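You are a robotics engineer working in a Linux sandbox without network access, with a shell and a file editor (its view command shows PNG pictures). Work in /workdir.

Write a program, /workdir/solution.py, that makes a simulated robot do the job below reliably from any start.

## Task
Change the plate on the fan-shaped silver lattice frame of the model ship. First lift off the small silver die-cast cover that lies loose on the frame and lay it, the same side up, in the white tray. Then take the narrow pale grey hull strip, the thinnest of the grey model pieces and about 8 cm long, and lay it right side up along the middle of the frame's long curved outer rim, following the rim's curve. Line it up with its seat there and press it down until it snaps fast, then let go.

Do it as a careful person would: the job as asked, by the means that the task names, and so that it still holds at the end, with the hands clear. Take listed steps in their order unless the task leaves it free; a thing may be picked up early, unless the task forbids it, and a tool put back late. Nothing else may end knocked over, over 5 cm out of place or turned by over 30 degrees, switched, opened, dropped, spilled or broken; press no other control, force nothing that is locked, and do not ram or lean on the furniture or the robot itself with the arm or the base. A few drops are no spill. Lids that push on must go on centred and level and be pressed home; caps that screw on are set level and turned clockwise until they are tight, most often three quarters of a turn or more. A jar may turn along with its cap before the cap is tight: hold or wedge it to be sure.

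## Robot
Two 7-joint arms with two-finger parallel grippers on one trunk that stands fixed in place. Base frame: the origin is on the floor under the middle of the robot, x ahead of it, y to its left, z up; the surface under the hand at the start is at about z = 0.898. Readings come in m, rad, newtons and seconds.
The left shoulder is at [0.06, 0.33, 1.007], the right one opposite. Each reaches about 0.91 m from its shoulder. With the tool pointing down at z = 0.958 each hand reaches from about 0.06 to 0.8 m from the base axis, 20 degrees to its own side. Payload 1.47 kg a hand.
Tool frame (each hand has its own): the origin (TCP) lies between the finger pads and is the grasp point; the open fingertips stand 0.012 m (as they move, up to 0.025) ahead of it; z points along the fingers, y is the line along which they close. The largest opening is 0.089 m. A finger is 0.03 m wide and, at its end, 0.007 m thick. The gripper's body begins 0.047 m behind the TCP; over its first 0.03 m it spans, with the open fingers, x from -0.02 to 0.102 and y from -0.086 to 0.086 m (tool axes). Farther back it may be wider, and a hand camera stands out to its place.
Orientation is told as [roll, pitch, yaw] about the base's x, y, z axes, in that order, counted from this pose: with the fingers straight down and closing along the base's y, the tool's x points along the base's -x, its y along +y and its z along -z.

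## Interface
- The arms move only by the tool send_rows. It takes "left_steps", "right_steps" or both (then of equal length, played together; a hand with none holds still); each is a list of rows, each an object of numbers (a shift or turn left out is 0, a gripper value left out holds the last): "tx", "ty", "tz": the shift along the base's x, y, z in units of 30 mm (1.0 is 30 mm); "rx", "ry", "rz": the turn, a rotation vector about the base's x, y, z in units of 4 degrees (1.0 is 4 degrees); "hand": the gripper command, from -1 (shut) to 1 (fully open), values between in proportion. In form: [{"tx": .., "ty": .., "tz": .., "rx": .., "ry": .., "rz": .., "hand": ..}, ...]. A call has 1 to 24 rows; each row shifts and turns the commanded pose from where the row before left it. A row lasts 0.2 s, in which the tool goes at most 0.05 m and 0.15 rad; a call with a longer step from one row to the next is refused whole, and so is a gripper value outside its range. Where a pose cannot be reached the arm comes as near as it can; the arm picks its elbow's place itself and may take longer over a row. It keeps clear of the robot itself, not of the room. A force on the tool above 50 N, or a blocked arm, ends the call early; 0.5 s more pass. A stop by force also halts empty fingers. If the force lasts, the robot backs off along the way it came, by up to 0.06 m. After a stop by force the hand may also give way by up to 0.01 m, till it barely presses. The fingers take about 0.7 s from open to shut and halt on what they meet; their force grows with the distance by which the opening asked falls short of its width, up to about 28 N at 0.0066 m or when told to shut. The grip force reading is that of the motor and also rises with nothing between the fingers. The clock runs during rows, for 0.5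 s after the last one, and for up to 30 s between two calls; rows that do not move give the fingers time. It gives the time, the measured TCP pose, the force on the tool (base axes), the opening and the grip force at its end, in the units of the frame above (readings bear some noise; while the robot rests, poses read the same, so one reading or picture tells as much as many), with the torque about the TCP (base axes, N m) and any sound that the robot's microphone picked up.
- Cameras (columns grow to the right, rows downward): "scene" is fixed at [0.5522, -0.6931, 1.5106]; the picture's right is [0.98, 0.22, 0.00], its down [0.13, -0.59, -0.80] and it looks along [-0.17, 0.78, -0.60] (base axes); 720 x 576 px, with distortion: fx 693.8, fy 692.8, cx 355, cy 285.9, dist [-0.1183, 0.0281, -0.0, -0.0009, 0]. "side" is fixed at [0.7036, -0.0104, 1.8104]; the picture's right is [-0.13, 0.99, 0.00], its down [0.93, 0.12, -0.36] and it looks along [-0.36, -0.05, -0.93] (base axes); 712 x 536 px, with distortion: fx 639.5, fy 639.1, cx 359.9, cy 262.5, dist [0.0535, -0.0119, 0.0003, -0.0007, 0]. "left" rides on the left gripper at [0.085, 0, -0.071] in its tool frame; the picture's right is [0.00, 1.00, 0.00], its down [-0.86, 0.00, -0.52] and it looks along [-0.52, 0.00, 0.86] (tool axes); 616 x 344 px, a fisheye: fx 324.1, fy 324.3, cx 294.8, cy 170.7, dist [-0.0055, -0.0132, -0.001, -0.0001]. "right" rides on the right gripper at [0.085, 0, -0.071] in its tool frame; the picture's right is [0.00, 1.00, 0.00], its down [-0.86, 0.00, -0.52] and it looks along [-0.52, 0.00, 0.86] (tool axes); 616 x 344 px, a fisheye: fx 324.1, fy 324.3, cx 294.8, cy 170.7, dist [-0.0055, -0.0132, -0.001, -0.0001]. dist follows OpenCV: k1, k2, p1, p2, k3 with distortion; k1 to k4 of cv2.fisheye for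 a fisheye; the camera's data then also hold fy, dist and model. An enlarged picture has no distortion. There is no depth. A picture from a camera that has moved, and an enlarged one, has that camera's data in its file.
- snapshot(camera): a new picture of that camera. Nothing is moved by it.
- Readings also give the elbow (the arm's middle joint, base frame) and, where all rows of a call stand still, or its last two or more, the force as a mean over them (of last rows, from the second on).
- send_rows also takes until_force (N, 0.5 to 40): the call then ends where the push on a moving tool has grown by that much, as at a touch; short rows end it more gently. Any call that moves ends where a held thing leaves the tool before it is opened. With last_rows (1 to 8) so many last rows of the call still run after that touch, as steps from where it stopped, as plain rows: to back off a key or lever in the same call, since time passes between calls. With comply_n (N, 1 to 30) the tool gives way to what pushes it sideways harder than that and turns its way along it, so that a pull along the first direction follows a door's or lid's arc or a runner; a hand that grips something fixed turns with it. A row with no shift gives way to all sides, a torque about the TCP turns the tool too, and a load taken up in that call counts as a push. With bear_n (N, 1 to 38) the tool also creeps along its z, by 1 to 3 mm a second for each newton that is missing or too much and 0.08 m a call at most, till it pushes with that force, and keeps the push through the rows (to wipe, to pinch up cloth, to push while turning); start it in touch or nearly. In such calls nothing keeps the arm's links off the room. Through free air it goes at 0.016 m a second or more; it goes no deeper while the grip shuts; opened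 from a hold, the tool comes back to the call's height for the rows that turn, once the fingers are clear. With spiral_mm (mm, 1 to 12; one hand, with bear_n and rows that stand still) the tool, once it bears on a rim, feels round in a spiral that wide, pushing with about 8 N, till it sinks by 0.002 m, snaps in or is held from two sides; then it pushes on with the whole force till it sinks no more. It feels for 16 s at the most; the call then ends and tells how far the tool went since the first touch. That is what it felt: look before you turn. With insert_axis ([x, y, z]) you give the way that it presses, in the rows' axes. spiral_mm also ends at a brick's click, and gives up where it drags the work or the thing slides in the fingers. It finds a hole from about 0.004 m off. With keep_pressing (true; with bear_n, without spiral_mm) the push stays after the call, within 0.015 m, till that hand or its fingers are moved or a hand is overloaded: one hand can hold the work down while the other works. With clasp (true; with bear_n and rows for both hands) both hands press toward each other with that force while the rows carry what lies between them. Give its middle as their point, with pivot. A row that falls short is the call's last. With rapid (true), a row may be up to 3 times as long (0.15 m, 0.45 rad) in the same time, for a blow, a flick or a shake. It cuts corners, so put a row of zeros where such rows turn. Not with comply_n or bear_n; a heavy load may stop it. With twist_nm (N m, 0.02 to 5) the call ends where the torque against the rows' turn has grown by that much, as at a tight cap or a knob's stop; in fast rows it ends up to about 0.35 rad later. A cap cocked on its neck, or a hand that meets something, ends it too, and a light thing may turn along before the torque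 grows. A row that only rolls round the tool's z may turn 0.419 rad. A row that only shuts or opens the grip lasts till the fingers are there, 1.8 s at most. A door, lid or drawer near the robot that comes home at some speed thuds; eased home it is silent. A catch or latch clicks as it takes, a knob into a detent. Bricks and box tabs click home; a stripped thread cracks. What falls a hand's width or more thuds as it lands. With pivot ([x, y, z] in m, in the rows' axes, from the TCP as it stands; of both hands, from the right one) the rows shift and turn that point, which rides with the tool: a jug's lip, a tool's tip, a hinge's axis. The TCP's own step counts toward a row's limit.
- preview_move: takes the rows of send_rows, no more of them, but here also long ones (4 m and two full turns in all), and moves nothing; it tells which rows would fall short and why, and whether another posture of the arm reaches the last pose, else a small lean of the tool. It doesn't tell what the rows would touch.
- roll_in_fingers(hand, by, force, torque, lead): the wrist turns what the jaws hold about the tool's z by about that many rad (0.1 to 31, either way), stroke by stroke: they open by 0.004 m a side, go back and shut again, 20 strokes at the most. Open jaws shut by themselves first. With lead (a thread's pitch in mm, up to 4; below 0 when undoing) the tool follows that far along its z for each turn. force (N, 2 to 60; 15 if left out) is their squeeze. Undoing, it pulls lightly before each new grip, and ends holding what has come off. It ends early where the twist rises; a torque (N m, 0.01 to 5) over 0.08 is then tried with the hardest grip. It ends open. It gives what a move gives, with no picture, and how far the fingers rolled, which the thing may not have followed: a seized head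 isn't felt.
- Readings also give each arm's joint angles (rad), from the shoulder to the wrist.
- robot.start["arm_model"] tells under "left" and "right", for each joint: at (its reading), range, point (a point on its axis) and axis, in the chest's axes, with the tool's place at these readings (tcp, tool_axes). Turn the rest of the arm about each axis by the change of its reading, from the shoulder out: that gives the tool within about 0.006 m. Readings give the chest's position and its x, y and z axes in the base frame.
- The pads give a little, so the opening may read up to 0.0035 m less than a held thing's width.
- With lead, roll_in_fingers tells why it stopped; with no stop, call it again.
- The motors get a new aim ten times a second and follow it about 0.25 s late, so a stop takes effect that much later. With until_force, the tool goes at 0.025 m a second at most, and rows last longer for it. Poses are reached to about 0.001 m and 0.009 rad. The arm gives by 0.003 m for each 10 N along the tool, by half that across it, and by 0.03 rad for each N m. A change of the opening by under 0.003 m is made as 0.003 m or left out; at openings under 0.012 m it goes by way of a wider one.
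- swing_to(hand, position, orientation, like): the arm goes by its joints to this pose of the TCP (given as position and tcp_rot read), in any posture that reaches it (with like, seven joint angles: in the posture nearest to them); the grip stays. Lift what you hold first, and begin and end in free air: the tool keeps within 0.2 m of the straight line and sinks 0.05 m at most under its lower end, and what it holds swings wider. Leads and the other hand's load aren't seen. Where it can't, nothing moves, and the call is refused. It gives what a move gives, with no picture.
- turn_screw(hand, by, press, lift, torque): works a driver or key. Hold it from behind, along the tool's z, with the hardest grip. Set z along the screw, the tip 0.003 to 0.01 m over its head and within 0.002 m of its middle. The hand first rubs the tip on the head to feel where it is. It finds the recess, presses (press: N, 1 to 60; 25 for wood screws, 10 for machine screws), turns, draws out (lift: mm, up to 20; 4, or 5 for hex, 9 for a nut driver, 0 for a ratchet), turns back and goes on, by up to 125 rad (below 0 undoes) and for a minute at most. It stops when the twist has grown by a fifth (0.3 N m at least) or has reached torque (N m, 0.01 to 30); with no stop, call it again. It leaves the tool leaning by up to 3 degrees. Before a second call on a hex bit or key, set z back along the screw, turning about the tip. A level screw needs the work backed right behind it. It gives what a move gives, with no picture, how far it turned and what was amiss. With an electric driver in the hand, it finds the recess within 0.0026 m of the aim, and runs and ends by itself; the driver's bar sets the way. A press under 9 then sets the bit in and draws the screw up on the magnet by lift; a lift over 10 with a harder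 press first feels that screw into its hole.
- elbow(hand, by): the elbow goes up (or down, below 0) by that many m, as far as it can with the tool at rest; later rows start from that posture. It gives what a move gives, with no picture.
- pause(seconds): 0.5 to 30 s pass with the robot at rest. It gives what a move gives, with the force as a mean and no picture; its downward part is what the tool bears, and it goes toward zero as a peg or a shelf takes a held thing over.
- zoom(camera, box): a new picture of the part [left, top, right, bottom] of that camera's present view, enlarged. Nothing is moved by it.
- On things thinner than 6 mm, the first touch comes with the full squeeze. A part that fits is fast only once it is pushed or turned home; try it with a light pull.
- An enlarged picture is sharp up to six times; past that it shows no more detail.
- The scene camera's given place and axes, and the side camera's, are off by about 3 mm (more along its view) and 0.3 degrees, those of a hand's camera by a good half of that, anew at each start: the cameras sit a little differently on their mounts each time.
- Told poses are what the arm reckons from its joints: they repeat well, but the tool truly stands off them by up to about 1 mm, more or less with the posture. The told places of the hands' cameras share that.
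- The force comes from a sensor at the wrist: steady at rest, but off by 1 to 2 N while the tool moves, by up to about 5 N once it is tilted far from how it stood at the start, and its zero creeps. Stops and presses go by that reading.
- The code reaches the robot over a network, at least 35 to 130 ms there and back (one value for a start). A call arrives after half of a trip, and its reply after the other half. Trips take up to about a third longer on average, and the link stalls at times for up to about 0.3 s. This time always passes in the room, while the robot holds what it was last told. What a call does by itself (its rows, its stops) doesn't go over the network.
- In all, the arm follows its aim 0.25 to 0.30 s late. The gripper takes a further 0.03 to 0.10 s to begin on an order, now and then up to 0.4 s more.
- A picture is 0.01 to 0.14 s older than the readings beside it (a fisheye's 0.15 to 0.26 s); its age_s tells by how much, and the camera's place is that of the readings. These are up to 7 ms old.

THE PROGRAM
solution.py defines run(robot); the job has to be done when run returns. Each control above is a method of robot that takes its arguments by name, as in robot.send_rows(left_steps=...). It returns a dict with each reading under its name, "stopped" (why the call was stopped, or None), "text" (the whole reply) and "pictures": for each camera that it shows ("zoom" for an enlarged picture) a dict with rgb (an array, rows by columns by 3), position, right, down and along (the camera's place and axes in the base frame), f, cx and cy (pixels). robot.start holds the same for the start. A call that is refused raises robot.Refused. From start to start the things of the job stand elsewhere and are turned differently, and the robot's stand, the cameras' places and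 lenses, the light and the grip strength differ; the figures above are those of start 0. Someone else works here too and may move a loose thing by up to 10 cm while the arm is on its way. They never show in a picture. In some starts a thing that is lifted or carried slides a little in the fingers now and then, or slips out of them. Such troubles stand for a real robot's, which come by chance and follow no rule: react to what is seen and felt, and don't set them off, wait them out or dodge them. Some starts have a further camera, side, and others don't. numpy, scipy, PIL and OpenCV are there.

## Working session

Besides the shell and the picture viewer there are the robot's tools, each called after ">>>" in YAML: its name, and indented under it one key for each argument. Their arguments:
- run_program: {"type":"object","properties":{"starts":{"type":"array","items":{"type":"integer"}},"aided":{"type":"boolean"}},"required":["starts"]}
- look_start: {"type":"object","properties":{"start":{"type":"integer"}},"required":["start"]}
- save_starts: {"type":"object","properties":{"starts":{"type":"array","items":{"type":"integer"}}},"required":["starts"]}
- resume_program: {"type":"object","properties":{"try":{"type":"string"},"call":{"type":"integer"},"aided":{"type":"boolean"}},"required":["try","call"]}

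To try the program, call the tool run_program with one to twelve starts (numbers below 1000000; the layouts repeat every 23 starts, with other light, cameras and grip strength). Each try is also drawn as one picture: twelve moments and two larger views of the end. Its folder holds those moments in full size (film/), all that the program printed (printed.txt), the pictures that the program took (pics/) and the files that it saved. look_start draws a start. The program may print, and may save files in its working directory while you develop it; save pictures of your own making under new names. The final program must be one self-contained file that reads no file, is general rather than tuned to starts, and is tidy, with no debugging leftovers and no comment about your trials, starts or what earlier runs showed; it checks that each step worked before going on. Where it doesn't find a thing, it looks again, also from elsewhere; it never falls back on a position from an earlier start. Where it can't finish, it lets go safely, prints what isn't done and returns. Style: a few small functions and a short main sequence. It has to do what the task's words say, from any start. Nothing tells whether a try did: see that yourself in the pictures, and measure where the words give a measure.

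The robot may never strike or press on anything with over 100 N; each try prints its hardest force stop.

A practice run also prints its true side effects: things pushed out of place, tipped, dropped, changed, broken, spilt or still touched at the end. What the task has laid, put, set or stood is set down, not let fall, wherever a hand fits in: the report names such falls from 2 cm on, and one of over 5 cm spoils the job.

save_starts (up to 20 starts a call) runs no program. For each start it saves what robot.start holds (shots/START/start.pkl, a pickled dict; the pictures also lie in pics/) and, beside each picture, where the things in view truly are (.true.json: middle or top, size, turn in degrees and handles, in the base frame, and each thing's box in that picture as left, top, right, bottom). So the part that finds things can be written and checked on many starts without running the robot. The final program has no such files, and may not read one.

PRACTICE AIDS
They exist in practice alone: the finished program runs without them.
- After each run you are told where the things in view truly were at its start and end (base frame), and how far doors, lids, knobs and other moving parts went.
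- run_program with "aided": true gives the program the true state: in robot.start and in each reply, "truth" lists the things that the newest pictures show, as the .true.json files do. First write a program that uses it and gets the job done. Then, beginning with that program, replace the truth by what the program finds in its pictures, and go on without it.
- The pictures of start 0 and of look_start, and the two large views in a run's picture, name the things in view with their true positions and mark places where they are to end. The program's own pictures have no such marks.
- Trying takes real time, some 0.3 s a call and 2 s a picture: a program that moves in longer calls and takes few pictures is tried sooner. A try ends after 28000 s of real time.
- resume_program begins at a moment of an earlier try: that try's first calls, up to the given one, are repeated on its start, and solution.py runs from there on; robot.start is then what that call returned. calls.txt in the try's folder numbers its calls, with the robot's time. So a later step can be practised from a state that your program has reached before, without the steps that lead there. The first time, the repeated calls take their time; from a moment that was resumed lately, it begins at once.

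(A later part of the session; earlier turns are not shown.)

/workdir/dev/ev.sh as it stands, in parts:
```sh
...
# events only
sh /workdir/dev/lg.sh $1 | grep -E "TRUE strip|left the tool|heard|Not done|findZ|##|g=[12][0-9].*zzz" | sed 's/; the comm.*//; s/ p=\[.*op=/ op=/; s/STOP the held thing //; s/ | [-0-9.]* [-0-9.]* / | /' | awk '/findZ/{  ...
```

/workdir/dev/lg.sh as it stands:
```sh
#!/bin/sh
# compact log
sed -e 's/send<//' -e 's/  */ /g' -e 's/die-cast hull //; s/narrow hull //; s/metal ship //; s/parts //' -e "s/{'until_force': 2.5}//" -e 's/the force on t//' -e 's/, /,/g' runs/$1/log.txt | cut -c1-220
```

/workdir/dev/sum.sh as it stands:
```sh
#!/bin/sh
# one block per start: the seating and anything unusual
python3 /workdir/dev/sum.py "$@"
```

>>> run_program:
  starts: [3,24,27,31,32,34,46,57]
  aided: true

```text
start 3: the program ran to its end; ended at 317 s after 195 calls; force stops 0; side effects: none; picture: runs/062_start3/film.png
truly, at the start (base frame, m): die-cast hull cover middle [0.511, -0.101, 0.912], turned -90.0 degrees; parts tray top [0.72, -0.05, 0.903], turned -90.0 degrees; metal ship frame middle [0.48, -0.1, 0.903], turned -90.0 degrees; narrow hull strip middle [0.449, 0.148, 0.899], turned -90.0 degrees; strip of black tape middle [0.649, -0.211, 0.9], turned -90.0 degrees; nipper handle middle [0.711, -0.227, 0.904], turned to -0.0 degrees (shut 0.0, open 16.0); parts tray middle [0.72, -0.05, 0.91], turned -90.0 degrees; tweezers middle [0.696, 0.08, 0.905], turned -21.0 degrees; tweezers leg middle [0.691, 0.088, 0.905], turned to -0.0 degrees (shut 0.0, open 5.0)
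truly, at the end (base frame, m): die-cast hull cover middle [0.721, -0.056, 0.909], turned 90.0 degrees; parts tray top [0.72, -0.05, 0.903], turned -90.0 degrees; metal ship frame middle [0.481, -0.101, 0.903], turned -90.0 degrees; bridge deck middle [0.448, 0.663, 0.907], turned -90.0 degrees; model holder stand middle [0.66, -0.492, 0.93], turned -90.0 degrees; pipette middle [0.643, 0.458, 0.905], turned 8.0 degrees; white charging plug middle [0.627, 0.519, 0.9], turned 180.0 degrees; work light key middle [0.673, 0.493, 0.936], slid to -0.0 (shut 0.0, open 0.001); cable clip middle [0.657, 0.355, 0.906], turned -62.0 degrees; mixing cup middle [0.681, 0.44, 0.92], turned -50.0 degrees; black pigment tub middle [0.634, -0.639, 0.922], turned -90.0 degrees; water bottle cap middle [0.45, 0.86, 1.051], turned -90.0 degrees; pocket work light middle [0.693, 0.488, 0.915], turned -90.0 degrees; hand drill grip middle [0.697, -0.491, 0.914], turned -86.0 degrees
truly, parts that move: nipper handle turns from 0 (shut) to 16 (open) degrees: -0 at the start, -0 to -0 on the way, -0 at the end; tweezers leg turns from 0 (shut) to 5 (open) degrees: -0 at the start, -0 to -0 on the way, -0 at the end; work light key slides from 0 (shut) to 1 (open) mm: -0 at the start, -0 to -0 on the way, -0 at the end; remote number 9 key slides from 0 (shut) to 1 (open) mm: -0 at the start, -0 to -0 on the way, -0 at the end; port frame screw turns from 0 (shut) to 3240 (open) degrees: -0 at the start, -0 to -0 on the way, 0 at the end; starboard frame screw turns from 0 (shut) to 3240 (open) degrees: -0 at the start, -0 to -0 on the way, 0 at the end; torch button slides from 0 (shut) to 2 (open) mm: -0 at the start, -0 to -0 on the way, -0 at the end; remote number 8 key slides from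 0 (shut) to 1 (open) mm: -0 at the start, -0 to -0 on the way, -0 at the end
slips 3

start 24: the program ran to its end; ended at 138 s after 102 calls; force stops 0; side effects: none; picture: runs/062_start24/film.png
truly, at the start (base frame, m): die-cast hull cover middle [0.513, -0.051, 0.912], turned -90.0 degrees; parts tray top [0.72, 0.0, 0.903], turned -90.0 degrees; metal ship frame middle [0.482, -0.05, 0.903], turned -90.0 degrees; narrow hull strip middle [0.449, 0.198, 0.899], turned -90.0 degrees; strip of black tape middle [0.649, -0.161, 0.9], turned -90.0 degrees; phone middle [0.695, 0.293, 0.906], turned -96.0 degrees; tweezers middle [0.696, 0.13, 0.905], turned -21.0 degrees; tweezers leg middle [0.691, 0.138, 0.905], turned to -0.0 degrees (shut 0.0, open 5.0); cable clip middle [0.657, 0.405, 0.906], turned -62.0 degrees; remote number 9 key middle [0.751, 0.21, 0.917], slid to -0.0 (shut 0.0, open 0.001); remote number 8 key middle [0.754, 0.22, 0.917], slid to -0.0 (shut 0.0, open 0.001); remote number 6 key middle [0.761, 0.207, 0.917], slid to -0.0 (shut 0.0, open 0.001); remote number 5 key middle [0.764, 0.217, 0.917], slid to -0.0 (shut 0.0, open 0.001); remote number 4 key middle [0.767, 0.227, 0.917], slid to -0.0 (shut 0.0, open 0.001); nipper handle middle [0.711, -0.177, 0.904], turned to -0.0 degrees (shut 0.0, open 16.0); measuring cup middle [0.764, 0.16, 0.916], turned -90.0 degrees
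truly, at the end (base frame, m): die-cast hull cover middle [0.712, -0.002, 0.909], turned -92.0 degrees; parts tray top [0.72, 0.0, 0.903], turned -90.0 degrees; metal ship frame middle [0.481, -0.05, 0.903], turned -90.0 degrees; bridge deck middle [0.448, 0.713, 0.907], turned -90.0 degrees; model holder stand middle [0.66, -0.442, 0.93], turned -90.0 degrees; pipette middle [0.643, 0.508, 0.905], turned 8.0 degrees; black pigment tub middle [0.634, -0.589, 0.922], turned -90.0 degrees; white charging plug middle [0.627, 0.569, 0.9], turned 180.0 degrees; cable clip middle [0.657, 0.405, 0.906], turned -62.0 degrees; work light key middle [0.673, 0.543, 0.936], slid to -0.0 (shut 0.0, open 0.001); mixing cup middle [0.681, 0.49, 0.92], turned -50.0 degrees; starboard frame screw middle [0.401, -0.094, 0.913], turned to 0.0 degrees (shut 0.0, open 3240.0); hand drill grip middle [0.697, -0.441, 0.914], turned -86.0 degrees; pocket work light middle [0.693, 0.538, 0.915], turned -90.0 degrees
truly, parts that move: tweezers leg turns from 0 (shut) to 5 (open) degrees: -0 at the start, -0 to -0 on the way, -0 at the end; remote number 9 key slides from 0 (shut) to 1 (open) mm: -0 at the start, -0 to -0 on the way, -0 at the end; remote number 8 key slides from 0 (shut) to 1 (open) mm: -0 at the start, -0 to -0 on the way, -0 at the end; remote number 6 key slides from 0 (shut) to 1 (open) mm: -0 at the start, -0 to -0 on the way, -0 at the end; remote number 5 key slides from 0 (shut) to 1 (open) mm: -0 at the start, -0 to -0 on the way, -0 at the end; remote number 4 key slides from 0 (shut) to 1 (open) mm: -0 at the start, -0 to -0 on the way, -0 at the end; nipper handle turns from 0 (shut) to 16 (open) degrees: -0 at the start, -0 to -0 on the way, -0 at the end;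 starboard frame screw turns from 0 (shut) to 3240 (open) degrees: -0 at the start, -0 to -0 on the way, 0 at the end
slips 1

start 27: the program ran to its end; ended at 558 s after 387 calls; force stops 0; side effects: spine strip tipped; picture: runs/062_start27/film.png
truly, at the start (base frame, m): die-cast hull cover middle [0.421, -0.161, 0.912], turned -90.0 degrees; parts tray top [0.67, 0.0, 0.903], turned -90.0 degrees; metal ship frame middle [0.39, -0.16, 0.903], turned -90.0 degrees; narrow hull strip middle [0.399, 0.198, 0.899], turned -90.0 degrees; strip of black tape middle [0.599, -0.161, 0.9], turned -90.0 degrees; tweezers middle [0.646, 0.13, 0.905], turned -21.0 degrees; tweezers leg middle [0.641, 0.138, 0.905], turned to -0.0 degrees (shut 0.0, open 5.0); computer mouse middle [0.661, -0.287, 0.918], turned -78.0 degrees; phone middle [0.645, 0.293, 0.906], turned -96.0 degrees; nipper handle middle [0.661, -0.177, 0.904], turned to -0.0 degrees (shut 0.0, open 16.0); model holder stand middle [0.61, -0.442, 0.93], turned -90.0 degrees; remote number 9 key middle [0.701, 0.211, 0.917], slid to -0.0 (shut 0.0, open 0.001); parts tray middle [0.67, 0.0, 0.91], turned -90.0 degrees
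truly, at the end (base frame, m): die-cast hull cover middle [0.671, 0.003, 0.909], turned 89.0 degrees; parts tray top [0.67, 0.0, 0.903], turned -90.0 degrees; metal ship frame middle [0.391, -0.158, 0.903], turned -91.0 degrees; model holder stand middle [0.61, -0.442, 0.93], turned -90.0 degrees; pipette middle [0.593, 0.508, 0.905], turned 8.0 degrees; bridge deck middle [0.398, 0.713, 0.907], turned -90.0 degrees; black pigment tub middle [0.584, -0.589, 0.922], turned -90.0 degrees; cable clip middle [0.607, 0.405, 0.906], turned -62.0 degrees; white charging plug middle [0.576, 0.569, 0.9], turned 180.0 degrees; work light key middle [0.623, 0.543, 0.936], slid to -0.0 (shut 0.0, open 0.001); mixing cup middle [0.631, 0.491, 0.92], turned -50.0 degrees; hand drill grip middle [0.647, -0.441, 0.914], turned -86.0 degrees; pocket work light middle [0.643, 0.538, 0.915], turned -90.0 degrees; narrow hull strip middle [0.4, 0.141, 0.902], turned 95.0 degrees; pink sanding stick middle [0.651, -0.385, 0.902], turned -28.0 degrees; lamp remote middle [0.664, 0.439, 0.91], turned -99.0 degrees
truly, parts that move: tweezers leg turns from 0 (shut) to 5 (open) degrees: -0 at the start, -0 to -0 on the way, -0 at the end; nipper handle turns from 0 (shut) to 16 (open) degrees: -0 at the start, -0 to -0 on the way, -0 at the end; remote number 9 key slides from 0 (shut) to 1 (open) mm: -0 at the start, -0 to -0 on the way, -0 at the end; starboard frame screw turns from 0 (shut) to 3240 (open) degrees: -0 at the start, -0 to -0 on the way, 0 at the end; port frame screw turns from 0 (shut) to 3240 (open) degrees: -0 at the start, -0 to -0 on the way, 0 at the end; torch button slides from 0 (shut) to 2 (open) mm: -0 at the start, -0 to -0 on the way, -0 at the end; remote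 number 3 key slides from 0 (shut) to 1 (open) mm: -0 at the start, -0 to -0 on the way, -0 at the end; remote channel down key slides from 0 (shut) to 1 (open) mm: -0 at the start, -0 to -0 on the way, -0 at the end
Not done: snapping the strip onto the rim (it did not snap into its seat).
slips 4

start 31: the program ran to its end; ended at 121 s after 78 calls; force stops 0; side effects: none; picture: runs/062_start31/film.png
truly, at the start (base frame, m): die-cast hull cover middle [0.421, 0.002, 0.912], turned -90.0 degrees; parts tray top [0.67, 0.0, 0.903], turned -90.0 degrees; metal ship frame middle [0.39, 0.003, 0.903], turned -90.0 degrees; narrow hull strip middle [0.399, 0.198, 0.899], turned -90.0 degrees; starboard frame screw middle [0.309, -0.041, 0.913], turned to -0.0 degrees (shut 0.0, open 3240.0); port frame screw middle [0.309, 0.047, 0.913], turned to -0.0 degrees (shut 0.0, open 3240.0); tweezers leg middle [0.641, 0.138, 0.905], turned to -0.0 degrees (shut 0.0, open 5.0); tweezers middle [0.646, 0.13, 0.905], turned -21.0 degrees; phone middle [0.645, 0.293, 0.906], turned -96.0 degrees; cable clip middle [0.607, 0.405, 0.906], turned -62.0 degrees; strip of black tape middle [0.599, -0.161, 0.9], turned -90.0 degrees; remote number 9 key middle [0.701, 0.211, 0.917], slid to -0.0 (shut 0.0, open 0.001); remote number 8 key middle [0.704, 0.221, 0.917], slid to -0.0 (shut 0.0, open 0.001); remote number 7 key middle [0.707, 0.231, 0.917], slid to -0.0 (shut 0.0, open 0.001); remote number 6 key middle [0.711, 0.208, 0.917], slid to -0.0 (shut 0.0, open 0.001); remote number 5 key middle [0.714, 0.218, 0.917], slid to -0.0 (shut 0.0, open 0.001)
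truly, at the end (base frame, m): die-cast hull cover middle [0.672, 0.001, 0.909], turned 88.0 degrees; parts tray top [0.67, 0.0, 0.903], turned -90.0 degrees; metal ship frame middle [0.39, 0.003, 0.903], turned -90.0 degrees; model holder stand middle [0.61, -0.442, 0.93], turned -90.0 degrees; pipette middle [0.593, 0.508, 0.905], turned 8.0 degrees; bridge deck middle [0.398, 0.713, 0.907], turned -90.0 degrees; black pigment tub middle [0.584, -0.589, 0.922], turned -90.0 degrees; cable clip middle [0.607, 0.405, 0.906], turned -62.0 degrees; white charging plug middle [0.576, 0.569, 0.9], turned 180.0 degrees; work light key middle [0.623, 0.543, 0.936], slid to -0.0 (shut 0.0, open 0.001); mixing cup middle [0.631, 0.491, 0.92], turned -50.0 degrees; hand drill grip middle [0.647, -0.441, 0.914], turned -86.0 degrees; pocket work light middle [0.643, 0.538, 0.915], turned -90.0 degrees; lamp remote key middle [0.663, 0.444, 0.922], slid to -0.0 (shut 0.0, open 0.001); work light dimmer key middle [0.667, 0.544, 0.936], slid to -0.0 (shut 0.0, open 0.001); lamp remote middle [0.664, 0.439, 0.91], turned -99.0 degrees
truly, parts that move: starboard frame screw turns from 0 (shut) to 3240 (open) degrees: -0 at the start, -0 to -0 on the way, 0 at the end; port frame screw turns from 0 (shut) to 3240 (open) degrees: -0 at the start, -0 to -0 on the way, 0 at the end; tweezers leg turns from 0 (shut) to 5 (open) degrees: -0 at the start, -0 to -0 on the way, -0 at the end; remote number 9 key slides from 0 (shut) to 1 (open) mm: -0 at the start, -0 to -0 on the way, -0 at the end; remote number 8 key slides from 0 (shut) to 1 (open) mm: -0 at the start, -0 to -0 on the way, -0 at the end; remote number 7 key slides from 0 (shut) to 1 (open) mm: -0 at the start, -0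 to -0 on the way, -0 at the end; remote number 6 key slides from 0 (shut) to 1 (open) mm: -0 at the start, -0 to -0 on the way, -0 at the end; remote number 5 key slides from 0 (shut) to 1 (open) mm: -0 at the start, -0 to -0 on the way, -0 at the end
slips 0

start 32: the program ran to its end; ended at 110 s after 74 calls; force stops 0; side effects: none; picture: runs/062_start32/film.png
truly, at the start (base frame, m): die-cast hull cover middle [0.48, -0.101, 0.912], turned -90.0 degrees; parts tray top [0.67, -0.05, 0.903], turned -90.0 degrees; metal ship frame middle [0.449, -0.1, 0.903], turned -90.0 degrees; narrow hull strip middle [0.399, 0.148, 0.899], turned -90.0 degrees; strip of black tape middle [0.599, -0.211, 0.9], turned -90.0 degrees; tweezers middle [0.646, 0.08, 0.905], turned -21.0 degrees; tweezers leg middle [0.641, 0.088, 0.905], turned to -0.0 degrees (shut 0.0, open 5.0); phone middle [0.645, 0.243, 0.906], turned -96.0 degrees; cable clip middle [0.607, 0.355, 0.906], turned -62.0 degrees; nipper handle middle [0.661, -0.227, 0.904], turned to -0.0 degrees (shut 0.0, open 16.0); parts tray middle [0.67, -0.05, 0.91], turned -90.0 degrees; measuring cup middle [0.714, 0.11, 0.916], turned -90.0 degrees; computer mouse middle [0.661, -0.337, 0.918], turned -78.0 degrees; wooden stick middle [0.723, 0.127, 0.911], turned 141.0 degrees; sprue nippers middle [0.707, -0.23, 0.904], turned -106.0 degrees; long screwdriver middle [0.693, 0.146, 0.904], turned 156.0 degrees
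truly, at the end (base frame, m): die-cast hull cover middle [0.673, -0.047, 0.909], turned 88.0 degrees; parts tray top [0.67, -0.05, 0.903], turned -90.0 degrees; metal ship frame middle [0.447, -0.1, 0.903], turned -90.0 degrees; bridge deck middle [0.398, 0.663, 0.907], turned -90.0 degrees; model holder stand middle [0.61, -0.492, 0.93], turned -90.0 degrees; pipette middle [0.593, 0.458, 0.905], turned 8.0 degrees; white charging plug middle [0.577, 0.519, 0.9], turned 180.0 degrees; work light key middle [0.623, 0.493, 0.936], slid to -0.0 (shut 0.0, open 0.001); mixing cup middle [0.631, 0.44, 0.92], turned -50.0 degrees; cable clip middle [0.607, 0.355, 0.906], turned -62.0 degrees; black pigment tub middle [0.584, -0.639, 0.922], turned -90.0 degrees; camera record key middle [0.633, 0.595, 0.949], slid to -0.0 (shut 0.0, open 0.001); pocket work light middle [0.643, 0.488, 0.915], turned -90.0 degrees; hand drill grip middle [0.647, -0.491, 0.914], turned -86.0 degrees; work light dimmer key middle [0.667, 0.493, 0.936], slid to -0.0 (shut 0.0, open 0.001); pink sanding stick middle [0.651, -0.435, 0.902], turned -28.0 degrees
truly, parts that move: tweezers leg turns from 0 (shut) to 5 (open) degrees: -0 at the start, -0 to -0 on the way, -0 at the end; nipper handle turns from 0 (shut) to 16 (open) degrees: -0 at the start, -0 to -0 on the way, -0 at the end; work light key slides from 0 (shut) to 1 (open) mm: -0 at the start, -0 to -0 on the way, -0 at the end; camera record key slides from 0 (shut) to 1 (open) mm: -0 at the start, -0 to -0 on the way, -0 at the end; work light dimmer key slides from 0 (shut) to 1 (open) mm: -0 at the start, -0 to -0 on the way, -0 at the end; port frame screw turns from 0 (shut) to 3240 (open) degrees: -0 at the start, -0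 to -0 on the way, 0 at the end; starboard frame screw turns from 0 (shut) to 3240 (open) degrees: -0 at the start, -0 to -0 on the way, 0 at the end; lamp remote key slides from 0 (shut) to 1 (open) mm: -0 at the start, -0 to -0 on the way, -0 at the end
slips 0

start 34: the program ran to its end; ended at 124 s after 82 calls; force stops 0; side effects: none; picture: runs/062_start34/film.png
truly, at the start (base frame, m): die-cast hull cover middle [0.421, -0.169, 0.912], turned -90.0 degrees; parts tray top [0.67, -0.05, 0.903], turned -90.0 degrees; metal ship frame middle [0.39, -0.168, 0.903], turned -90.0 degrees; starboard frame screw middle [0.309, -0.212, 0.913], turned to -0.0 degrees (shut 0.0, open 3240.0); narrow hull strip middle [0.399, 0.148, 0.899], turned -90.0 degrees; strip of black tape middle [0.599, -0.211, 0.9], turned -90.0 degrees; tweezers middle [0.646, 0.08, 0.905], turned -21.0 degrees; tweezers leg middle [0.641, 0.088, 0.905], turned to -0.0 degrees (shut 0.0, open 5.0); phone middle [0.645, 0.243, 0.906], turned -96.0 degrees; cable clip middle [0.607, 0.355, 0.906], turned -62.0 degrees; remote number 9 key middle [0.701, 0.16, 0.917], slid to -0.0 (shut 0.0, open 0.001); nipper handle middle [0.661, -0.227, 0.904], turned to -0.0 degrees (shut 0.0, open 16.0); remote number 8 key middle [0.704, 0.17, 0.917], slid to -0.0 (shut 0.0, open 0.001); remote number 7 key middle [0.707, 0.181, 0.917], slid to -0.0 (shut 0.0, open 0.001); remote number 6 key middle [0.711, 0.157, 0.917], slid to -0.0 (shut 0.0, open 0.001); computer mouse middle [0.661, -0.337, 0.918], turned -78.0 degrees
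truly, at the end (base frame, m): die-cast hull cover middle [0.67, -0.047, 0.909], turned -91.0 degrees; parts tray top [0.67, -0.05, 0.903], turned -90.0 degrees; metal ship frame middle [0.39, -0.168, 0.903], turned -90.0 degrees; bridge deck middle [0.398, 0.663, 0.907], turned -90.0 degrees; model holder stand middle [0.61, -0.492, 0.93], turned -90.0 degrees; pipette middle [0.593, 0.458, 0.905], turned 8.0 degrees; white charging plug middle [0.577, 0.519, 0.9], turned 180.0 degrees; work light key middle [0.623, 0.493, 0.936], slid to -0.0 (shut 0.0, open 0.001); mixing cup middle [0.631, 0.44, 0.92], turned -50.0 degrees; cable clip middle [0.607, 0.355, 0.906], turned -62.0 degrees; black pigment tub middle [0.584, -0.639, 0.922], turned -90.0 degrees; pocket work light middle [0.643, 0.488, 0.915], turned -90.0 degrees; hand drill grip middle [0.647, -0.491, 0.914], turned -86.0 degrees; narrow hull strip middle [0.476, -0.17, 0.909], turned -90.0 degrees; work light dimmer key middle [0.667, 0.493, 0.936], slid to -0.0 (shut 0.0, open 0.001); pink sanding stick middle [0.651, -0.435, 0.902], turned -28.0 degrees
truly, parts that move: starboard frame screw turns from 0 (shut) to 3240 (open) degrees: -0 at the start, -0 to -0 on the way, 0 at the end; tweezers leg turns from 0 (shut) to 5 (open) degrees: -0 at the start, -0 to -0 on the way, -0 at the end; remote number 9 key slides from 0 (shut) to 1 (open) mm: -0 at the start, -0 to -0 on the way, -0 at the end; nipper handle turns from 0 (shut) to 16 (open) degrees: -0 at the start, -0 to -0 on the way, -0 at the end; remote number 8 key slides from 0 (shut) to 1 (open) mm: -0 at the start, -0 to -0 on the way, -0 at the end; remote number 7 key slides from 0 (shut) to 1 (open) mm: -0 at the start, -0 to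 -0 on the way, -0 at the end; remote number 6 key slides from 0 (shut) to 1 (open) mm: -0 at the start, -0 to -0 on the way, -0 at the end; work light key slides from 0 (shut) to 1 (open) mm: -0 at the start, -0 to -0 on the way, -0 at the end
slips 0

start 46: the program ran to its end; ended at 115 s after 75 calls; force stops 0; side effects: none; picture: runs/062_start46/film.png
truly, at the start (base frame, m): die-cast hull cover middle [0.451, -0.101, 0.912], turned -90.0 degrees; parts tray top [0.62, -0.05, 0.903], turned -90.0 degrees; metal ship frame middle [0.42, -0.1, 0.903], turned -90.0 degrees; narrow hull strip middle [0.349, 0.148, 0.899], turned -90.0 degrees; strip of black tape middle [0.549, -0.211, 0.9], turned -90.0 degrees; nipper handle middle [0.611, -0.227, 0.904], turned to -0.0 degrees (shut 0.0, open 16.0); parts tray middle [0.62, -0.05, 0.91], turned -90.0 degrees; tweezers middle [0.596, 0.08, 0.905], turned -21.0 degrees; tweezers leg middle [0.591, 0.088, 0.905], turned to -0.0 degrees (shut 0.0, open 5.0); computer mouse middle [0.611, -0.337, 0.918], turned -78.0 degrees; phone middle [0.595, 0.243, 0.906], turned -96.0 degrees; sprue nippers middle [0.657, -0.23, 0.904], turned -106.0 degrees; cable clip middle [0.557, 0.355, 0.906], turned -62.0 degrees; remote number 9 key middle [0.651, 0.16, 0.917], slid to -0.0 (shut 0.0, open 0.001); remote number 8 key middle [0.654, 0.17, 0.917], slid to -0.0 (shut 0.0, open 0.001); remote number 7 key middle [0.657, 0.181, 0.917], slid to -0.0 (shut 0.0, open 0.001)
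truly, at the end (base frame, m): die-cast hull cover middle [0.618, -0.049, 0.909], turned -92.0 degrees; parts tray top [0.62, -0.05, 0.903], turned -90.0 degrees; metal ship frame middle [0.42, -0.1, 0.903], turned -90.0 degrees; model holder stand middle [0.56, -0.492, 0.93], turned -90.0 degrees; pipette middle [0.543, 0.458, 0.905], turned 8.0 degrees; work light key middle [0.573, 0.493, 0.936], slid to -0.0 (shut 0.0, open 0.001); bridge deck middle [0.348, 0.663, 0.907], turned -90.0 degrees; white charging plug middle [0.527, 0.519, 0.9], turned 180.0 degrees; mixing cup middle [0.581, 0.44, 0.92], turned -50.0 degrees; cable clip middle [0.557, 0.355, 0.906], turned -62.0 degrees; pocket work light middle [0.593, 0.488, 0.915], turned -90.0 degrees; black pigment tub middle [0.534, -0.639, 0.922], turned -90.0 degrees; hand drill grip middle [0.597, -0.491, 0.914], turned -86.0 degrees; lamp remote key middle [0.613, 0.393, 0.922], slid to -0.0 (shut 0.0, open 0.001); pink sanding stick middle [0.601, -0.435, 0.902], turned -28.0 degrees; lamp remote middle [0.614, 0.389, 0.91], turned -99.0 degrees
truly, parts that move: nipper handle turns from 0 (shut) to 16 (open) degrees: -0 at the start, -0 to -0 on the way, -0 at the end; tweezers leg turns from 0 (shut) to 5 (open) degrees: -0 at the start, -0 to -0 on the way, -0 at the end; remote number 9 key slides from 0 (shut) to 1 (open) mm: -0 at the start, -0 to -0 on the way, -0 at the end; remote number 8 key slides from 0 (shut) to 1 (open) mm: -0 at the start, -0 to -0 on the way, -0 at the end; remote number 7 key slides from 0 (shut) to 1 (open) mm: -0 at the start, -0 to -0 on the way, -0 at the end; work light key slides from 0 (shut) to 1 (open) mm: -0 at the start, -0 to -0 on the way, -0 at the end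; lamp remote key slides from 0 (shut) to 1 (open) mm: -0 at the start, -0 to -0 on the way, -0 at the end; port frame screw turns from 0 (shut) to 3240 (open) degrees: -0 at the start, -0 to -0 on the way, 0 at the end
slips 0

start 57: the program ran to its end; ended at 122 s after 82 calls; force stops 0; side effects: none; picture: runs/062_start57/film.png
truly, at the start (base frame, m): die-cast hull cover middle [0.421, -0.169, 0.912], turned -90.0 degrees; parts tray top [0.67, -0.05, 0.903], turned -90.0 degrees; metal ship frame middle [0.39, -0.168, 0.903], turned -90.0 degrees; narrow hull strip middle [0.399, 0.148, 0.899], turned -90.0 degrees; starboard frame screw middle [0.309, -0.212, 0.913], turned to -0.0 degrees (shut 0.0, open 3240.0); port frame screw middle [0.309, -0.124, 0.913], turned to -0.0 degrees (shut 0.0, open 3240.0); tweezers middle [0.646, 0.08, 0.905], turned -21.0 degrees; tweezers leg middle [0.641, 0.088, 0.905], turned to -0.0 degrees (shut 0.0, open 5.0); strip of black tape middle [0.599, -0.211, 0.9], turned -90.0 degrees; phone middle [0.645, 0.243, 0.906], turned -96.0 degrees; remote number 9 key middle [0.701, 0.16, 0.917], slid to -0.0 (shut 0.0, open 0.001); parts tray middle [0.67, -0.05, 0.91], turned -90.0 degrees; remote number 8 key middle [0.704, 0.17, 0.917], slid to -0.0 (shut 0.0, open 0.001); measuring cup middle [0.714, 0.11, 0.916], turned -90.0 degrees; remote number 6 key middle [0.711, 0.157, 0.917], slid to -0.0 (shut 0.0, open 0.001); remote number 5 key middle [0.714, 0.167, 0.917], slid to -0.0 (shut 0.0, open 0.001)
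truly, at the end (base frame, m): die-cast hull cover middle [0.67, -0.046, 0.909], turned -91.0 degrees; parts tray top [0.67, -0.05, 0.903], turned -90.0 degrees; metal ship frame middle [0.389, -0.168, 0.903], turned -90.0 degrees; bridge deck middle [0.398, 0.663, 0.907], turned -90.0 degrees; model holder stand middle [0.61, -0.492, 0.93], turned -90.0 degrees; pipette middle [0.593, 0.458, 0.905], turned 8.0 degrees; white charging plug middle [0.577, 0.519, 0.9], turned 180.0 degrees; work light key middle [0.623, 0.493, 0.936], slid to -0.0 (shut 0.0, open 0.001); mixing cup middle [0.631, 0.44, 0.92], turned -50.0 degrees; cable clip middle [0.607, 0.355, 0.906], turned -62.0 degrees; black pigment tub middle [0.584, -0.639, 0.922], turned -90.0 degrees; pocket work light middle [0.643, 0.488, 0.915], turned -90.0 degrees; hand drill grip middle [0.647, -0.491, 0.914], turned -86.0 degrees; narrow hull strip middle [0.475, -0.17, 0.909], turned -89.0 degrees; pink sanding stick middle [0.651, -0.435, 0.902], turned -28.0 degrees; lamp remote key middle [0.663, 0.393, 0.922], slid to -0.0 (shut 0.0, open 0.001)
truly, parts that move: starboard frame screw turns from 0 (shut) to 3240 (open) degrees: -0 at the start, -0 to -0 on the way, 0 at the end; port frame screw turns from 0 (shut) to 3240 (open) degrees: -0 at the start, -0 to -0 on the way, 0 at the end; tweezers leg turns from 0 (shut) to 5 (open) degrees: -0 at the start, -0 to -0 on the way, -0 at the end; remote number 9 key slides from 0 (shut) to 1 (open) mm: -0 at the start, -0 to -0 on the way, -0 at the end; remote number 8 key slides from 0 (shut) to 1 (open) mm: -0 at the start, -0 to -0 on the way, -0 at the end; remote number 6 key slides from 0 (shut) to 1 (open) mm: -0 at the start, -0 to -0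 on the way, -0 at the end; remote number 5 key slides from 0 (shut) to 1 (open) mm: -0 at the start, -0 to -0 on the way, -0 at the end; work light key slides from 0 (shut) to 1 (open) mm: -0 at the start, -0 to -0 on the way, -0 at the end
slips 0
```

```bash
cd /workdir && sh dev/sum.sh 062 | grep -v "^062.*slips" | grep strip: | sed 's/.*frame/frame/'; sh dev/lg.sh 062_start27 | grep -E "TRUE strip|left the tool|heard|Not done|g=[12][0-9]* *$|findZ" | grep -v "follow\|touch_down\|work_in" | uniq | sed 's/; the comm.*//; s/ rot=.*op=/ op=/; s/STOP the held thing //' | awk '/findZ/{next} {print}' | cut -c1-80 | head -90;  sh dev/lg.sh 062_start27 | grep "left the tool" | cut -c1-100
```

```text
frame:[0.481,-0.101,0.903],-90.0,0 strip:[0.567,-0.102,0.909],-90.0,0
frame:[0.481,-0.05,0.903],-90.0,0 strip:[0.567,-0.051,0.909],-89.0,0
frame:[0.391,-0.158,0.903],-91.0,0 strip:[0.4,0.141,0.902],95.0,90
frame:[0.39,0.003,0.903],-90.0,0 strip:[0.476,0.002,0.909],-89.0,0
frame:[0.447,-0.1,0.903],-90.0,0 strip:[0.533,-0.103,0.909],-90.0,0
frame:[0.39,-0.168,0.903],-90.0,0 strip:[0.476,-0.17,0.909],-90.0,0
frame:[0.42,-0.1,0.903],-90.0,0 strip:[0.506,-0.101,0.909],-90.0,0
frame:[0.389,-0.168,0.903],-90.0,0 strip:[0.475,-0.17,0.909],-89.0,0
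 TRUE strip ([0.399,0.198,0.899],-90.0,0)
 13 26.1 L open n=1 p=[422.6,-160.7,934.1] op=25.2 g=17 
 49 92.4 R open n=1 p=[400.2,201.2,922.2] op=9.5 g=18 
 TRUE strip ([0.401,0.198,0.899],-91.0,0)
 TRUE strip ([0.4,0.199,0.917],-91.0,0)
 TRUE strip ([0.4,0.199,0.92],-91.0,0)
 TRUE strip ([0.415,-0.015,0.905],-95.0,170)
 72 124.3 R open n=1 p=[417.3,2.6,922.6] op=9.2 g=19 
 TRUE strip ([0.415,-0.016,0.905],-96.0,170)
 TRUE strip ([0.416,-0.016,0.924],-96.0,170)
 TRUE strip ([0.403,0.175,0.924],-91.0,169)
 TRUE strip ([0.404,0.174,0.906],-91.0,169)
 TRUE strip ([0.404,0.174,0.899],-90.0,178)
 93 156.5 R open n=1 p=[406.2,176.3,922.4] op=9.2 g=20 
 TRUE strip ([0.406,0.174,0.899],-89.0,177)
 TRUE strip ([0.405,0.173,0.918],-89.0,177)
 TRUE strip ([0.363,-0.076,0.916],117.0,173)
 TRUE strip ([0.363,-0.076,0.907],120.0,167)
 TRUE strip ([0.363,-0.075,0.907],120.0,167)
 TRUE strip ([0.364,-0.075,0.907],120.0,167)
115 186.2 R open n=1 p=[355.5,-63.4,931.3] op=8.8 g=20 
 TRUE strip ([0.363,-0.075,0.907],124.0,167)
 TRUE strip ([0.364,-0.075,0.926],124.0,167)
 TRUE strip ([0.442,0.16,0.899],115.0,178)
136 215.9 R open n=1 p=[444.8,154.6,922.3] op=9.2 g=18 
 TRUE strip ([0.443,0.16,0.899],116.0,177)
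 TRUE strip ([0.443,0.16,0.917],116.0,177)
 TRUE strip ([0.36,-0.073,0.917],113.0,177)
 TRUE strip ([0.361,-0.073,0.908],113.0,177)
 TRUE strip ([0.361,-0.073,0.908],113.0,178)
 TRUE strip ([0.361,-0.073,0.908],113.0,166)
150 247.6 L open n=1 p=[346.0,-41.0,927.2] op=7.9 g=22 
 TRUE strip ([0.361,-0.074,0.908],118.0,166)
 TRUE strip ([0.363,-0.075,0.917],118.0,165)
 TRUE strip ([0.408,0.2,0.899],92.0,178)
173 287.3 R open n=1 p=[409.5,195.8,922.4] op=8.5 g=20 
 TRUE strip ([0.41,0.2,0.899],93.0,174)
 TRUE strip ([0.41,0.2,0.918],93.0,174)
 TRUE strip ([0.362,-0.071,0.918],113.0,174)
 TRUE strip ([0.363,-0.071,0.909],112.0,170)
 TRUE strip ([0.363,-0.072,0.908],111.0,166)
 TRUE strip ([0.364,-0.071,0.908],111.0,166)
200 322.0 R open n=1 p=[358.9,-57.9,931.8] op=8.8 g=20 
 TRUE strip ([0.365,-0.072,0.908],116.0,167)
 TRUE strip ([0.365,-0.072,0.927],116.0,167)
 TRUE strip ([0.405,0.178,0.926],94.0,166)
 TRUE strip ([0.405,0.178,0.907],94.0,167)
 TRUE strip ([0.405,0.178,0.907],94.0,169)
 TRUE strip ([0.406,0.179,0.899],96.0,178)
221 355.5 R open n=1 p=[407.4,175.7,922.4] op=9.2 g=19 
 TRUE strip ([0.408,0.179,0.899],97.0,179)
 TRUE strip ([0.408,0.178,0.917],97.0,179)
 TRUE strip ([0.363,-0.074,0.916],116.0,169)
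 TRUE strip ([0.365,-0.075,0.907],122.0,167)
 TRUE strip ([0.365,-0.075,0.907],122.0,166)
 TRUE strip ([0.366,-0.075,0.907],122.0,167)
 TRUE strip ([0.366,-0.074,0.907],122.0,167)
243 384.1 R open n=1 p=[356.5,-60.8,931.7] op=8.8 g=19 
 TRUE strip ([0.366,-0.075,0.907],127.0,167)
 TRUE strip ([0.366,-0.075,0.926],127.0,167)
 TRUE strip ([0.407,0.166,0.899],100.0,177)
 TRUE strip ([0.407,0.166,0.899],100.0,178)
264 415.5 R open n=1 p=[410.3,162.1,922.5] op=9.2 g=18 
 TRUE strip ([0.41,0.166,0.899],101.0,179)
 TRUE strip ([0.41,0.166,0.918],101.0,179)
 TRUE strip ([0.361,-0.074,0.917],113.0,179)
 TRUE strip ([0.362,-0.075,0.908],113.0,179)
 TRUE strip ([0.362,-0.075,0.907],113.0,166)
 TRUE strip ([0.362,-0.074,0.907],113.0,167)
 TRUE strip ([0.362,-0.074,0.907],113.0,166)
 TRUE strip ([0.363,-0.074,0.907],113.0,167)
287 447.9 R open n=1 p=[373.3,-101.2,931.5] op=5.9 g=1 
 TRUE strip ([0.358,-0.077,0.907],120.0,167)
306 464.8 R open n=1 p=[359.6,-73.4,1007.5] op=0.0 g=22 
 TRUE strip ([0.359,-0.077,0.908],118.0,175)
310 475.1 R drag_strip n=15 {'bear_n': 6} p=[382.1,-74.8,930.7] op=0.0 g=23 
 TRUE strip ([0.362,-0.074,0.908],115.0,177)
327 494.9 R open n=1 p=[356.5,-59.6,931.5] op=8.5 g=19 
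 TRUE strip ([0.364,-0.073,0.908],117.0,179)
 TRUE strip ([0.363,-0.073,0.927],117.0,179)
 TRUE strip ([0.4,0.141,0.902],95.0,90)
Not done: snapping the strip onto the rim (it did not snap into its seat).
 52 99.0 R follow n=19 p=[428.5,-36.9,940.3] rot=[0.0,0.1,-90.0] F=[-0.2,-0.3,-0.5] op=5.6 g=0 STOP 
117 191.4 R follow n=14 p=[403.2,193.1,950.2] rot=[0.0,0.2,89.6] F=[0.1,0.3,-0.1] op=5.9 g=0 STOP th
245 389.2 R follow n=13 p=[405.2,194.2,949.9] rot=[-0.3,-0.3,-90.5] F=[0.3,-0.2,-0.4] op=5.2 g=0 STO
329 500.6 R follow n=13 p=[403.7,192.8,949.5] rot=[0.0,-0.3,-90.2] F=[0.8,0.2,-0.3] op=0.4 g=0 STOP 
```

```bash
cd /workdir && sh dev/lg.sh 062_start27 | awk '/^ ?8[5-9] /{p=1} /^116 /{p=0} p' | grep -v "snapshot\|find frame\|find strip\|findg\|fit frame" | cut -c1-150;  sh dev/lg.sh 062_start27 | awk '/^136 /{p=1} /^157 /{p=0} p' | grep -v "snapshot\|find\|fit frame" | cut -c1-190
```

```text
 85 144.6 R open n=1 p=[404.7,193.1,983.2] rot=[-0.1,-0.3,-90.5] F=[0.0,0.2,-0.4] op=23.9 g=0 
 86 145.5 R follow n=1 p=[406.0,169.7,956.7] rot=[-0.2,0.4,-90.4] F=[0.4,0.5,0.0] op=23.9 g=0 
 88 zoom {'camera': 'right','box': [162,119,422,249]}
 findZ strip (403.8 172.9 900.7 | 0.06 -1.39 177.74) 0.74 0.00
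 findZ UPT (403.8 176.4 900.4 | -0.76 1.87 179.65) 0.92 0.00
 89 147.2 R follow n=2 p=[405.7,176.0,942.4] rot=[0.0,-0.2,-90.0] F=[-0.1,0.1,0.0] op=23.9 g=0 
 90 152.4 R touch_down n=24  p=[406.1,176.1,922.6] rot=[0.0,-0.2,-90.0] F=[0.1,-0.3,0.3] op=23.9 g=0 STOP  
 91 153.8 R touch_down n=10  p=[406.2,176.1,922.6] rot=[0.0,-0.2,-90.0] F=[0.0,-0.2,0.5] op=23.9 g=0 STOP  
 92 154.6 R pick_strip n=1 p=[406.3,176.2,922.5] rot=[0.0,-0.1,-90.0] F=[0.1,0.0,1.5] op=23.9 g=0 
 93 156.5 R open n=1 p=[406.2,176.3,922.4] rot=[0.0,0.0,-90.0] F=[0.5,0.5,0.4] op=9.2 g=20 
 TRUE strip ([0.406,0.174,0.899],-89.0,177)
 94 158.2 R follow n=5 p=[405.6,175.7,941.4] rot=[0.0,0.0,-90.0] F=[0.2,0.1,-0.6] op=9.2 g=20 
 TRUE strip ([0.405,0.173,0.918],-89.0,177)
 95 162.9 R follow n=20 p=[362.0,-78.7,940.5] rot=[0.1,-0.2,112.2] F=[-0.1,0.3,-0.6] op=6.5 g=20 
 TRUE strip ([0.363,-0.076,0.916],117.0,173)
 96 164.0 R open n=1 p=[362.2,-78.5,940.6] rot=[0.1,-0.2,112.3] F=[0.3,0.2,-0.6] op=16.0 g=0 
 TRUE strip ([0.363,-0.076,0.907],120.0,167)
 97 165.5 R follow n=4 p=[362.3,-78.3,955.7] rot=[0.1,-0.2,112.3] F=[-0.1,0.1,-0.9] op=16.0 g=0 
 98 166.3 R follow n=1 p=[362.4,-78.3,984.0] rot=[0.1,-0.2,112.3] F=[0.4,0.0,-0.4] op=16.0 g=0 
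 99 167.8 R open n=1 p=[362.6,-78.3,983.9] rot=[0.1,-0.2,112.3] F=[0.2,0.0,-0.7] op=88.7 g=0 
100 168.7 R follow n=1 p=[361.7,-78.6,1017.7] rot=[0.1,-0.2,112.3] F=[0.1,0.3,-0.9] op=88.7 g=0 
105 zoom {'camera': 'scene','box': [277,315,359,356]}
 findZ strip (362.5 -68.9 901.1 | 5.19 -0.51 26.50) 0.57 0.52
 findZ UPT (364.4 -72.4 900.3 | 7.07 -2.02 28.38) 0.71 0.50
 findZg strip (365.5 -74.7 900.9 | -1.83 -0.06 25.99) 0.55 0.52
 findZg UPT (365.7 -75.0 900.4 | 1.70 -2.68 28.03) 0.65 0.36
106 175.3 R open n=1 p=[361.9,-78.5,1017.7] rot=[0.1,-0.2,112.3] F=[0.1,0.1,-0.5] op=24.8 g=0 
107 176.4 R follow n=2 p=[366.6,-75.4,955.2] rot=[-0.1,0.3,118.1] F=[0.3,0.0,-0.2] op=24.8 g=0 
109 zoom {'camera': 'right','box': [167,126,427,256]}
 findZ strip (364.2 -72.8 908.9 | 5.17 0.80 27.56) 0.59 0.45
 findZ UPT (366.2 -76.4 909.7 | 4.78 0.62 29.45) 0.65 0.42
 findZg strip (368.8 -81.0 904.5 | 10.08 1.49 28.27) 0.61
 findZg UPT (367.4 -78.6 906.3 | 1.66 1.11 29.44) 0.73 0.18
110 178.3 R open n=1 p=[366.3,-75.3,955.6] rot=[-0.2,0.3,118.1] F=[0.4,0.2,-0.2] op=18.7 g=0 
111 179.4 R follow n=2 p=[355.9,-63.2,942.6] rot=[0.3,-0.2,119.5] F=[0.3,0.0,-0.6] op=18.7 g=0 
112 182.8 R touch_down n=24  p=[356.6,-63.0,931.8] rot=[0.2,-0.2,119.5] F=[0.3,0.1,-0.2] op=18.7 g=0 STOP  
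113 184.1 R touch_down n=19  p=[356.3,-63.1,931.8] rot=[0.2,-0.2,119.5] F=[0.4,0.0,0.5] op=18.7 g=0 STOP  
 TRUE strip ([0.363,-0.075,0.907],120.0,167)
114 185.0 R pick_strip n=1 p=[356.7,-62.9,931.7] rot=[0.1,-0.2,119.5] F=[0.3,0.0,1.8] op=18.7 g=0 
 TRUE strip ([0.364,-0.075,0.907],120.0,167)
115 186.2 R open n=1 p=[355.5,-63.4,931.3] rot=[0.1,-0.2,119.5] F=[0.3,0.1,-0.1] op=8.8 g=20 
 TRUE strip ([0.363,-0.075,0.907],124.0,167)
136 215.9 R open n=1 p=[444.8,154.6,922.3] rot=[0.0,0.0,115.1] F=[-0.1,0.0,2.5] op=9.2 g=18 
 TRUE strip ([0.443,0.16,0.899],116.0,177)
137 217.6 R follow n=5 p=[445.0,154.2,940.9] rot=[0.0,0.0,115.1] F=[0.1,-0.1,-0.6] op=9.2 g=18 
 TRUE strip ([0.443,0.16,0.917],116.0,177)
138 221.0 R follow n=13 p=[361.6,-78.8,940.9] rot=[-0.1,0.0,112.2] F=[0.3,0.4,-0.1] op=9.2 g=18 
 TRUE strip ([0.36,-0.073,0.917],113.0,177)
139 224.0 R touch_down n=24  p=[362.0,-78.6,931.6] rot=[-0.1,0.0,112.3] F=[0.1,-0.3,0.8] op=9.2 g=18 STOP  
 TRUE strip ([0.361,-0.073,0.908],113.0,177)
140 225.4 R touch_down n=19  p=[362.0,-78.7,931.5] rot=[-0.1,0.1,112.3] F=[-0.4,-0.5,1.3] op=9.2 g=18 STOP  
 TRUE strip ([0.361,-0.073,0.908],113.0,178)
141 226.4 R open n=1 p=[362.1,-78.6,931.8] rot=[-0.1,0.0,112.3] F=[0.3,0.1,0.0] op=18.4 g=0 
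 TRUE strip ([0.361,-0.073,0.908],113.0,166)
142 227.9 R follow n=4 p=[361.9,-78.8,946.3] rot=[-0.1,0.0,112.3] F=[0.5,0.1,-0.4] op=18.4 g=0 
143 228.9 R follow n=1 p=[361.7,-78.8,983.4] rot=[-0.1,0.0,112.3] F=[0.4,-0.2,-0.3] op=18.4 g=0 
144 230.0 R follow n=2 p=[362.0,-78.5,1047.8] rot=[-0.1,0.0,112.3] F=[0.4,0.2,-0.7] op=18.4 g=0 
145 235.5 R follow n=24 p=[337.4,-366.4,1141.6] rot=[0.2,0.1,-56.2] F=[0.4,0.2,-0.2] op=18.4 g=0 
146 237.6 R follow n=7 p=[331.2,-449.9,1169.0] rot=[0.2,-0.1,0.0] F=[0.3,0.6,-0.3] op=18.4 g=0 
147 238.8 L open n=1 p=[332.3,449.8,1166.8] rot=[-0.4,0.1,0.3] F=[0.0,0.3,-0.3] op=20.3 g=0 
148 244.2 L follow n=23 p=[346.3,-43.1,982.3] rot=[-0.1,66.0,112.2] F=[-1.6,1.6,1.2] op=20.3 g=0 
149 246.3 L follow n=7 p=[345.9,-41.2,927.4] rot=[-0.1,66.1,112.1] F=[-1.6,1.5,1.6] op=20.3 g=0 
150 247.6 L open n=1 p=[346.0,-41.0,927.2] rot=[-0.2,66.2,112.1] F=[-1.7,1.6,1.5] op=7.9 g=22 
 TRUE strip ([0.361,-0.074,0.908],118.0,166)
151 248.9 L follow n=3 p=[348.2,-41.7,936.8] rot=[-0.4,65.7,111.9] F=[-1.9,1.6,1.3] op=7.9 g=22 
 TRUE strip ([0.363,-0.075,0.917],118.0,165)
152 253.1 L follow n=15 p=[404.7,240.3,936.8] rot=[1.2,66.0,91.1] F=[-3.1,1.2,1.7] op=4.3 g=0 
 TRUE strip ([0.408,0.2,0.899],92.0,178)
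153 254.2 L open n=1 p=[404.8,240.4,936.7] rot=[1.2,66.0,91.2] F=[-3.2,1.2,1.6] op=13.7 g=0 
154 255.7 L follow n=4 p=[404.5,240.3,951.9] rot=[1.2,66.0,91.2] F=[-2.6,1.5,1.5] op=13.7 g=0 
155 256.6 L follow n=1 p=[405.3,240.5,983.8] rot=[0.2,65.8,90.3] F=[-2.4,1.3,1.3] op=13.7 g=0 
156 258.0 L open n=1 p=[405.2,240.5,983.7] rot=[0.3,66.0,90.3] F=[-2.2,1.7,1.5] op=88.7 g=0 
```

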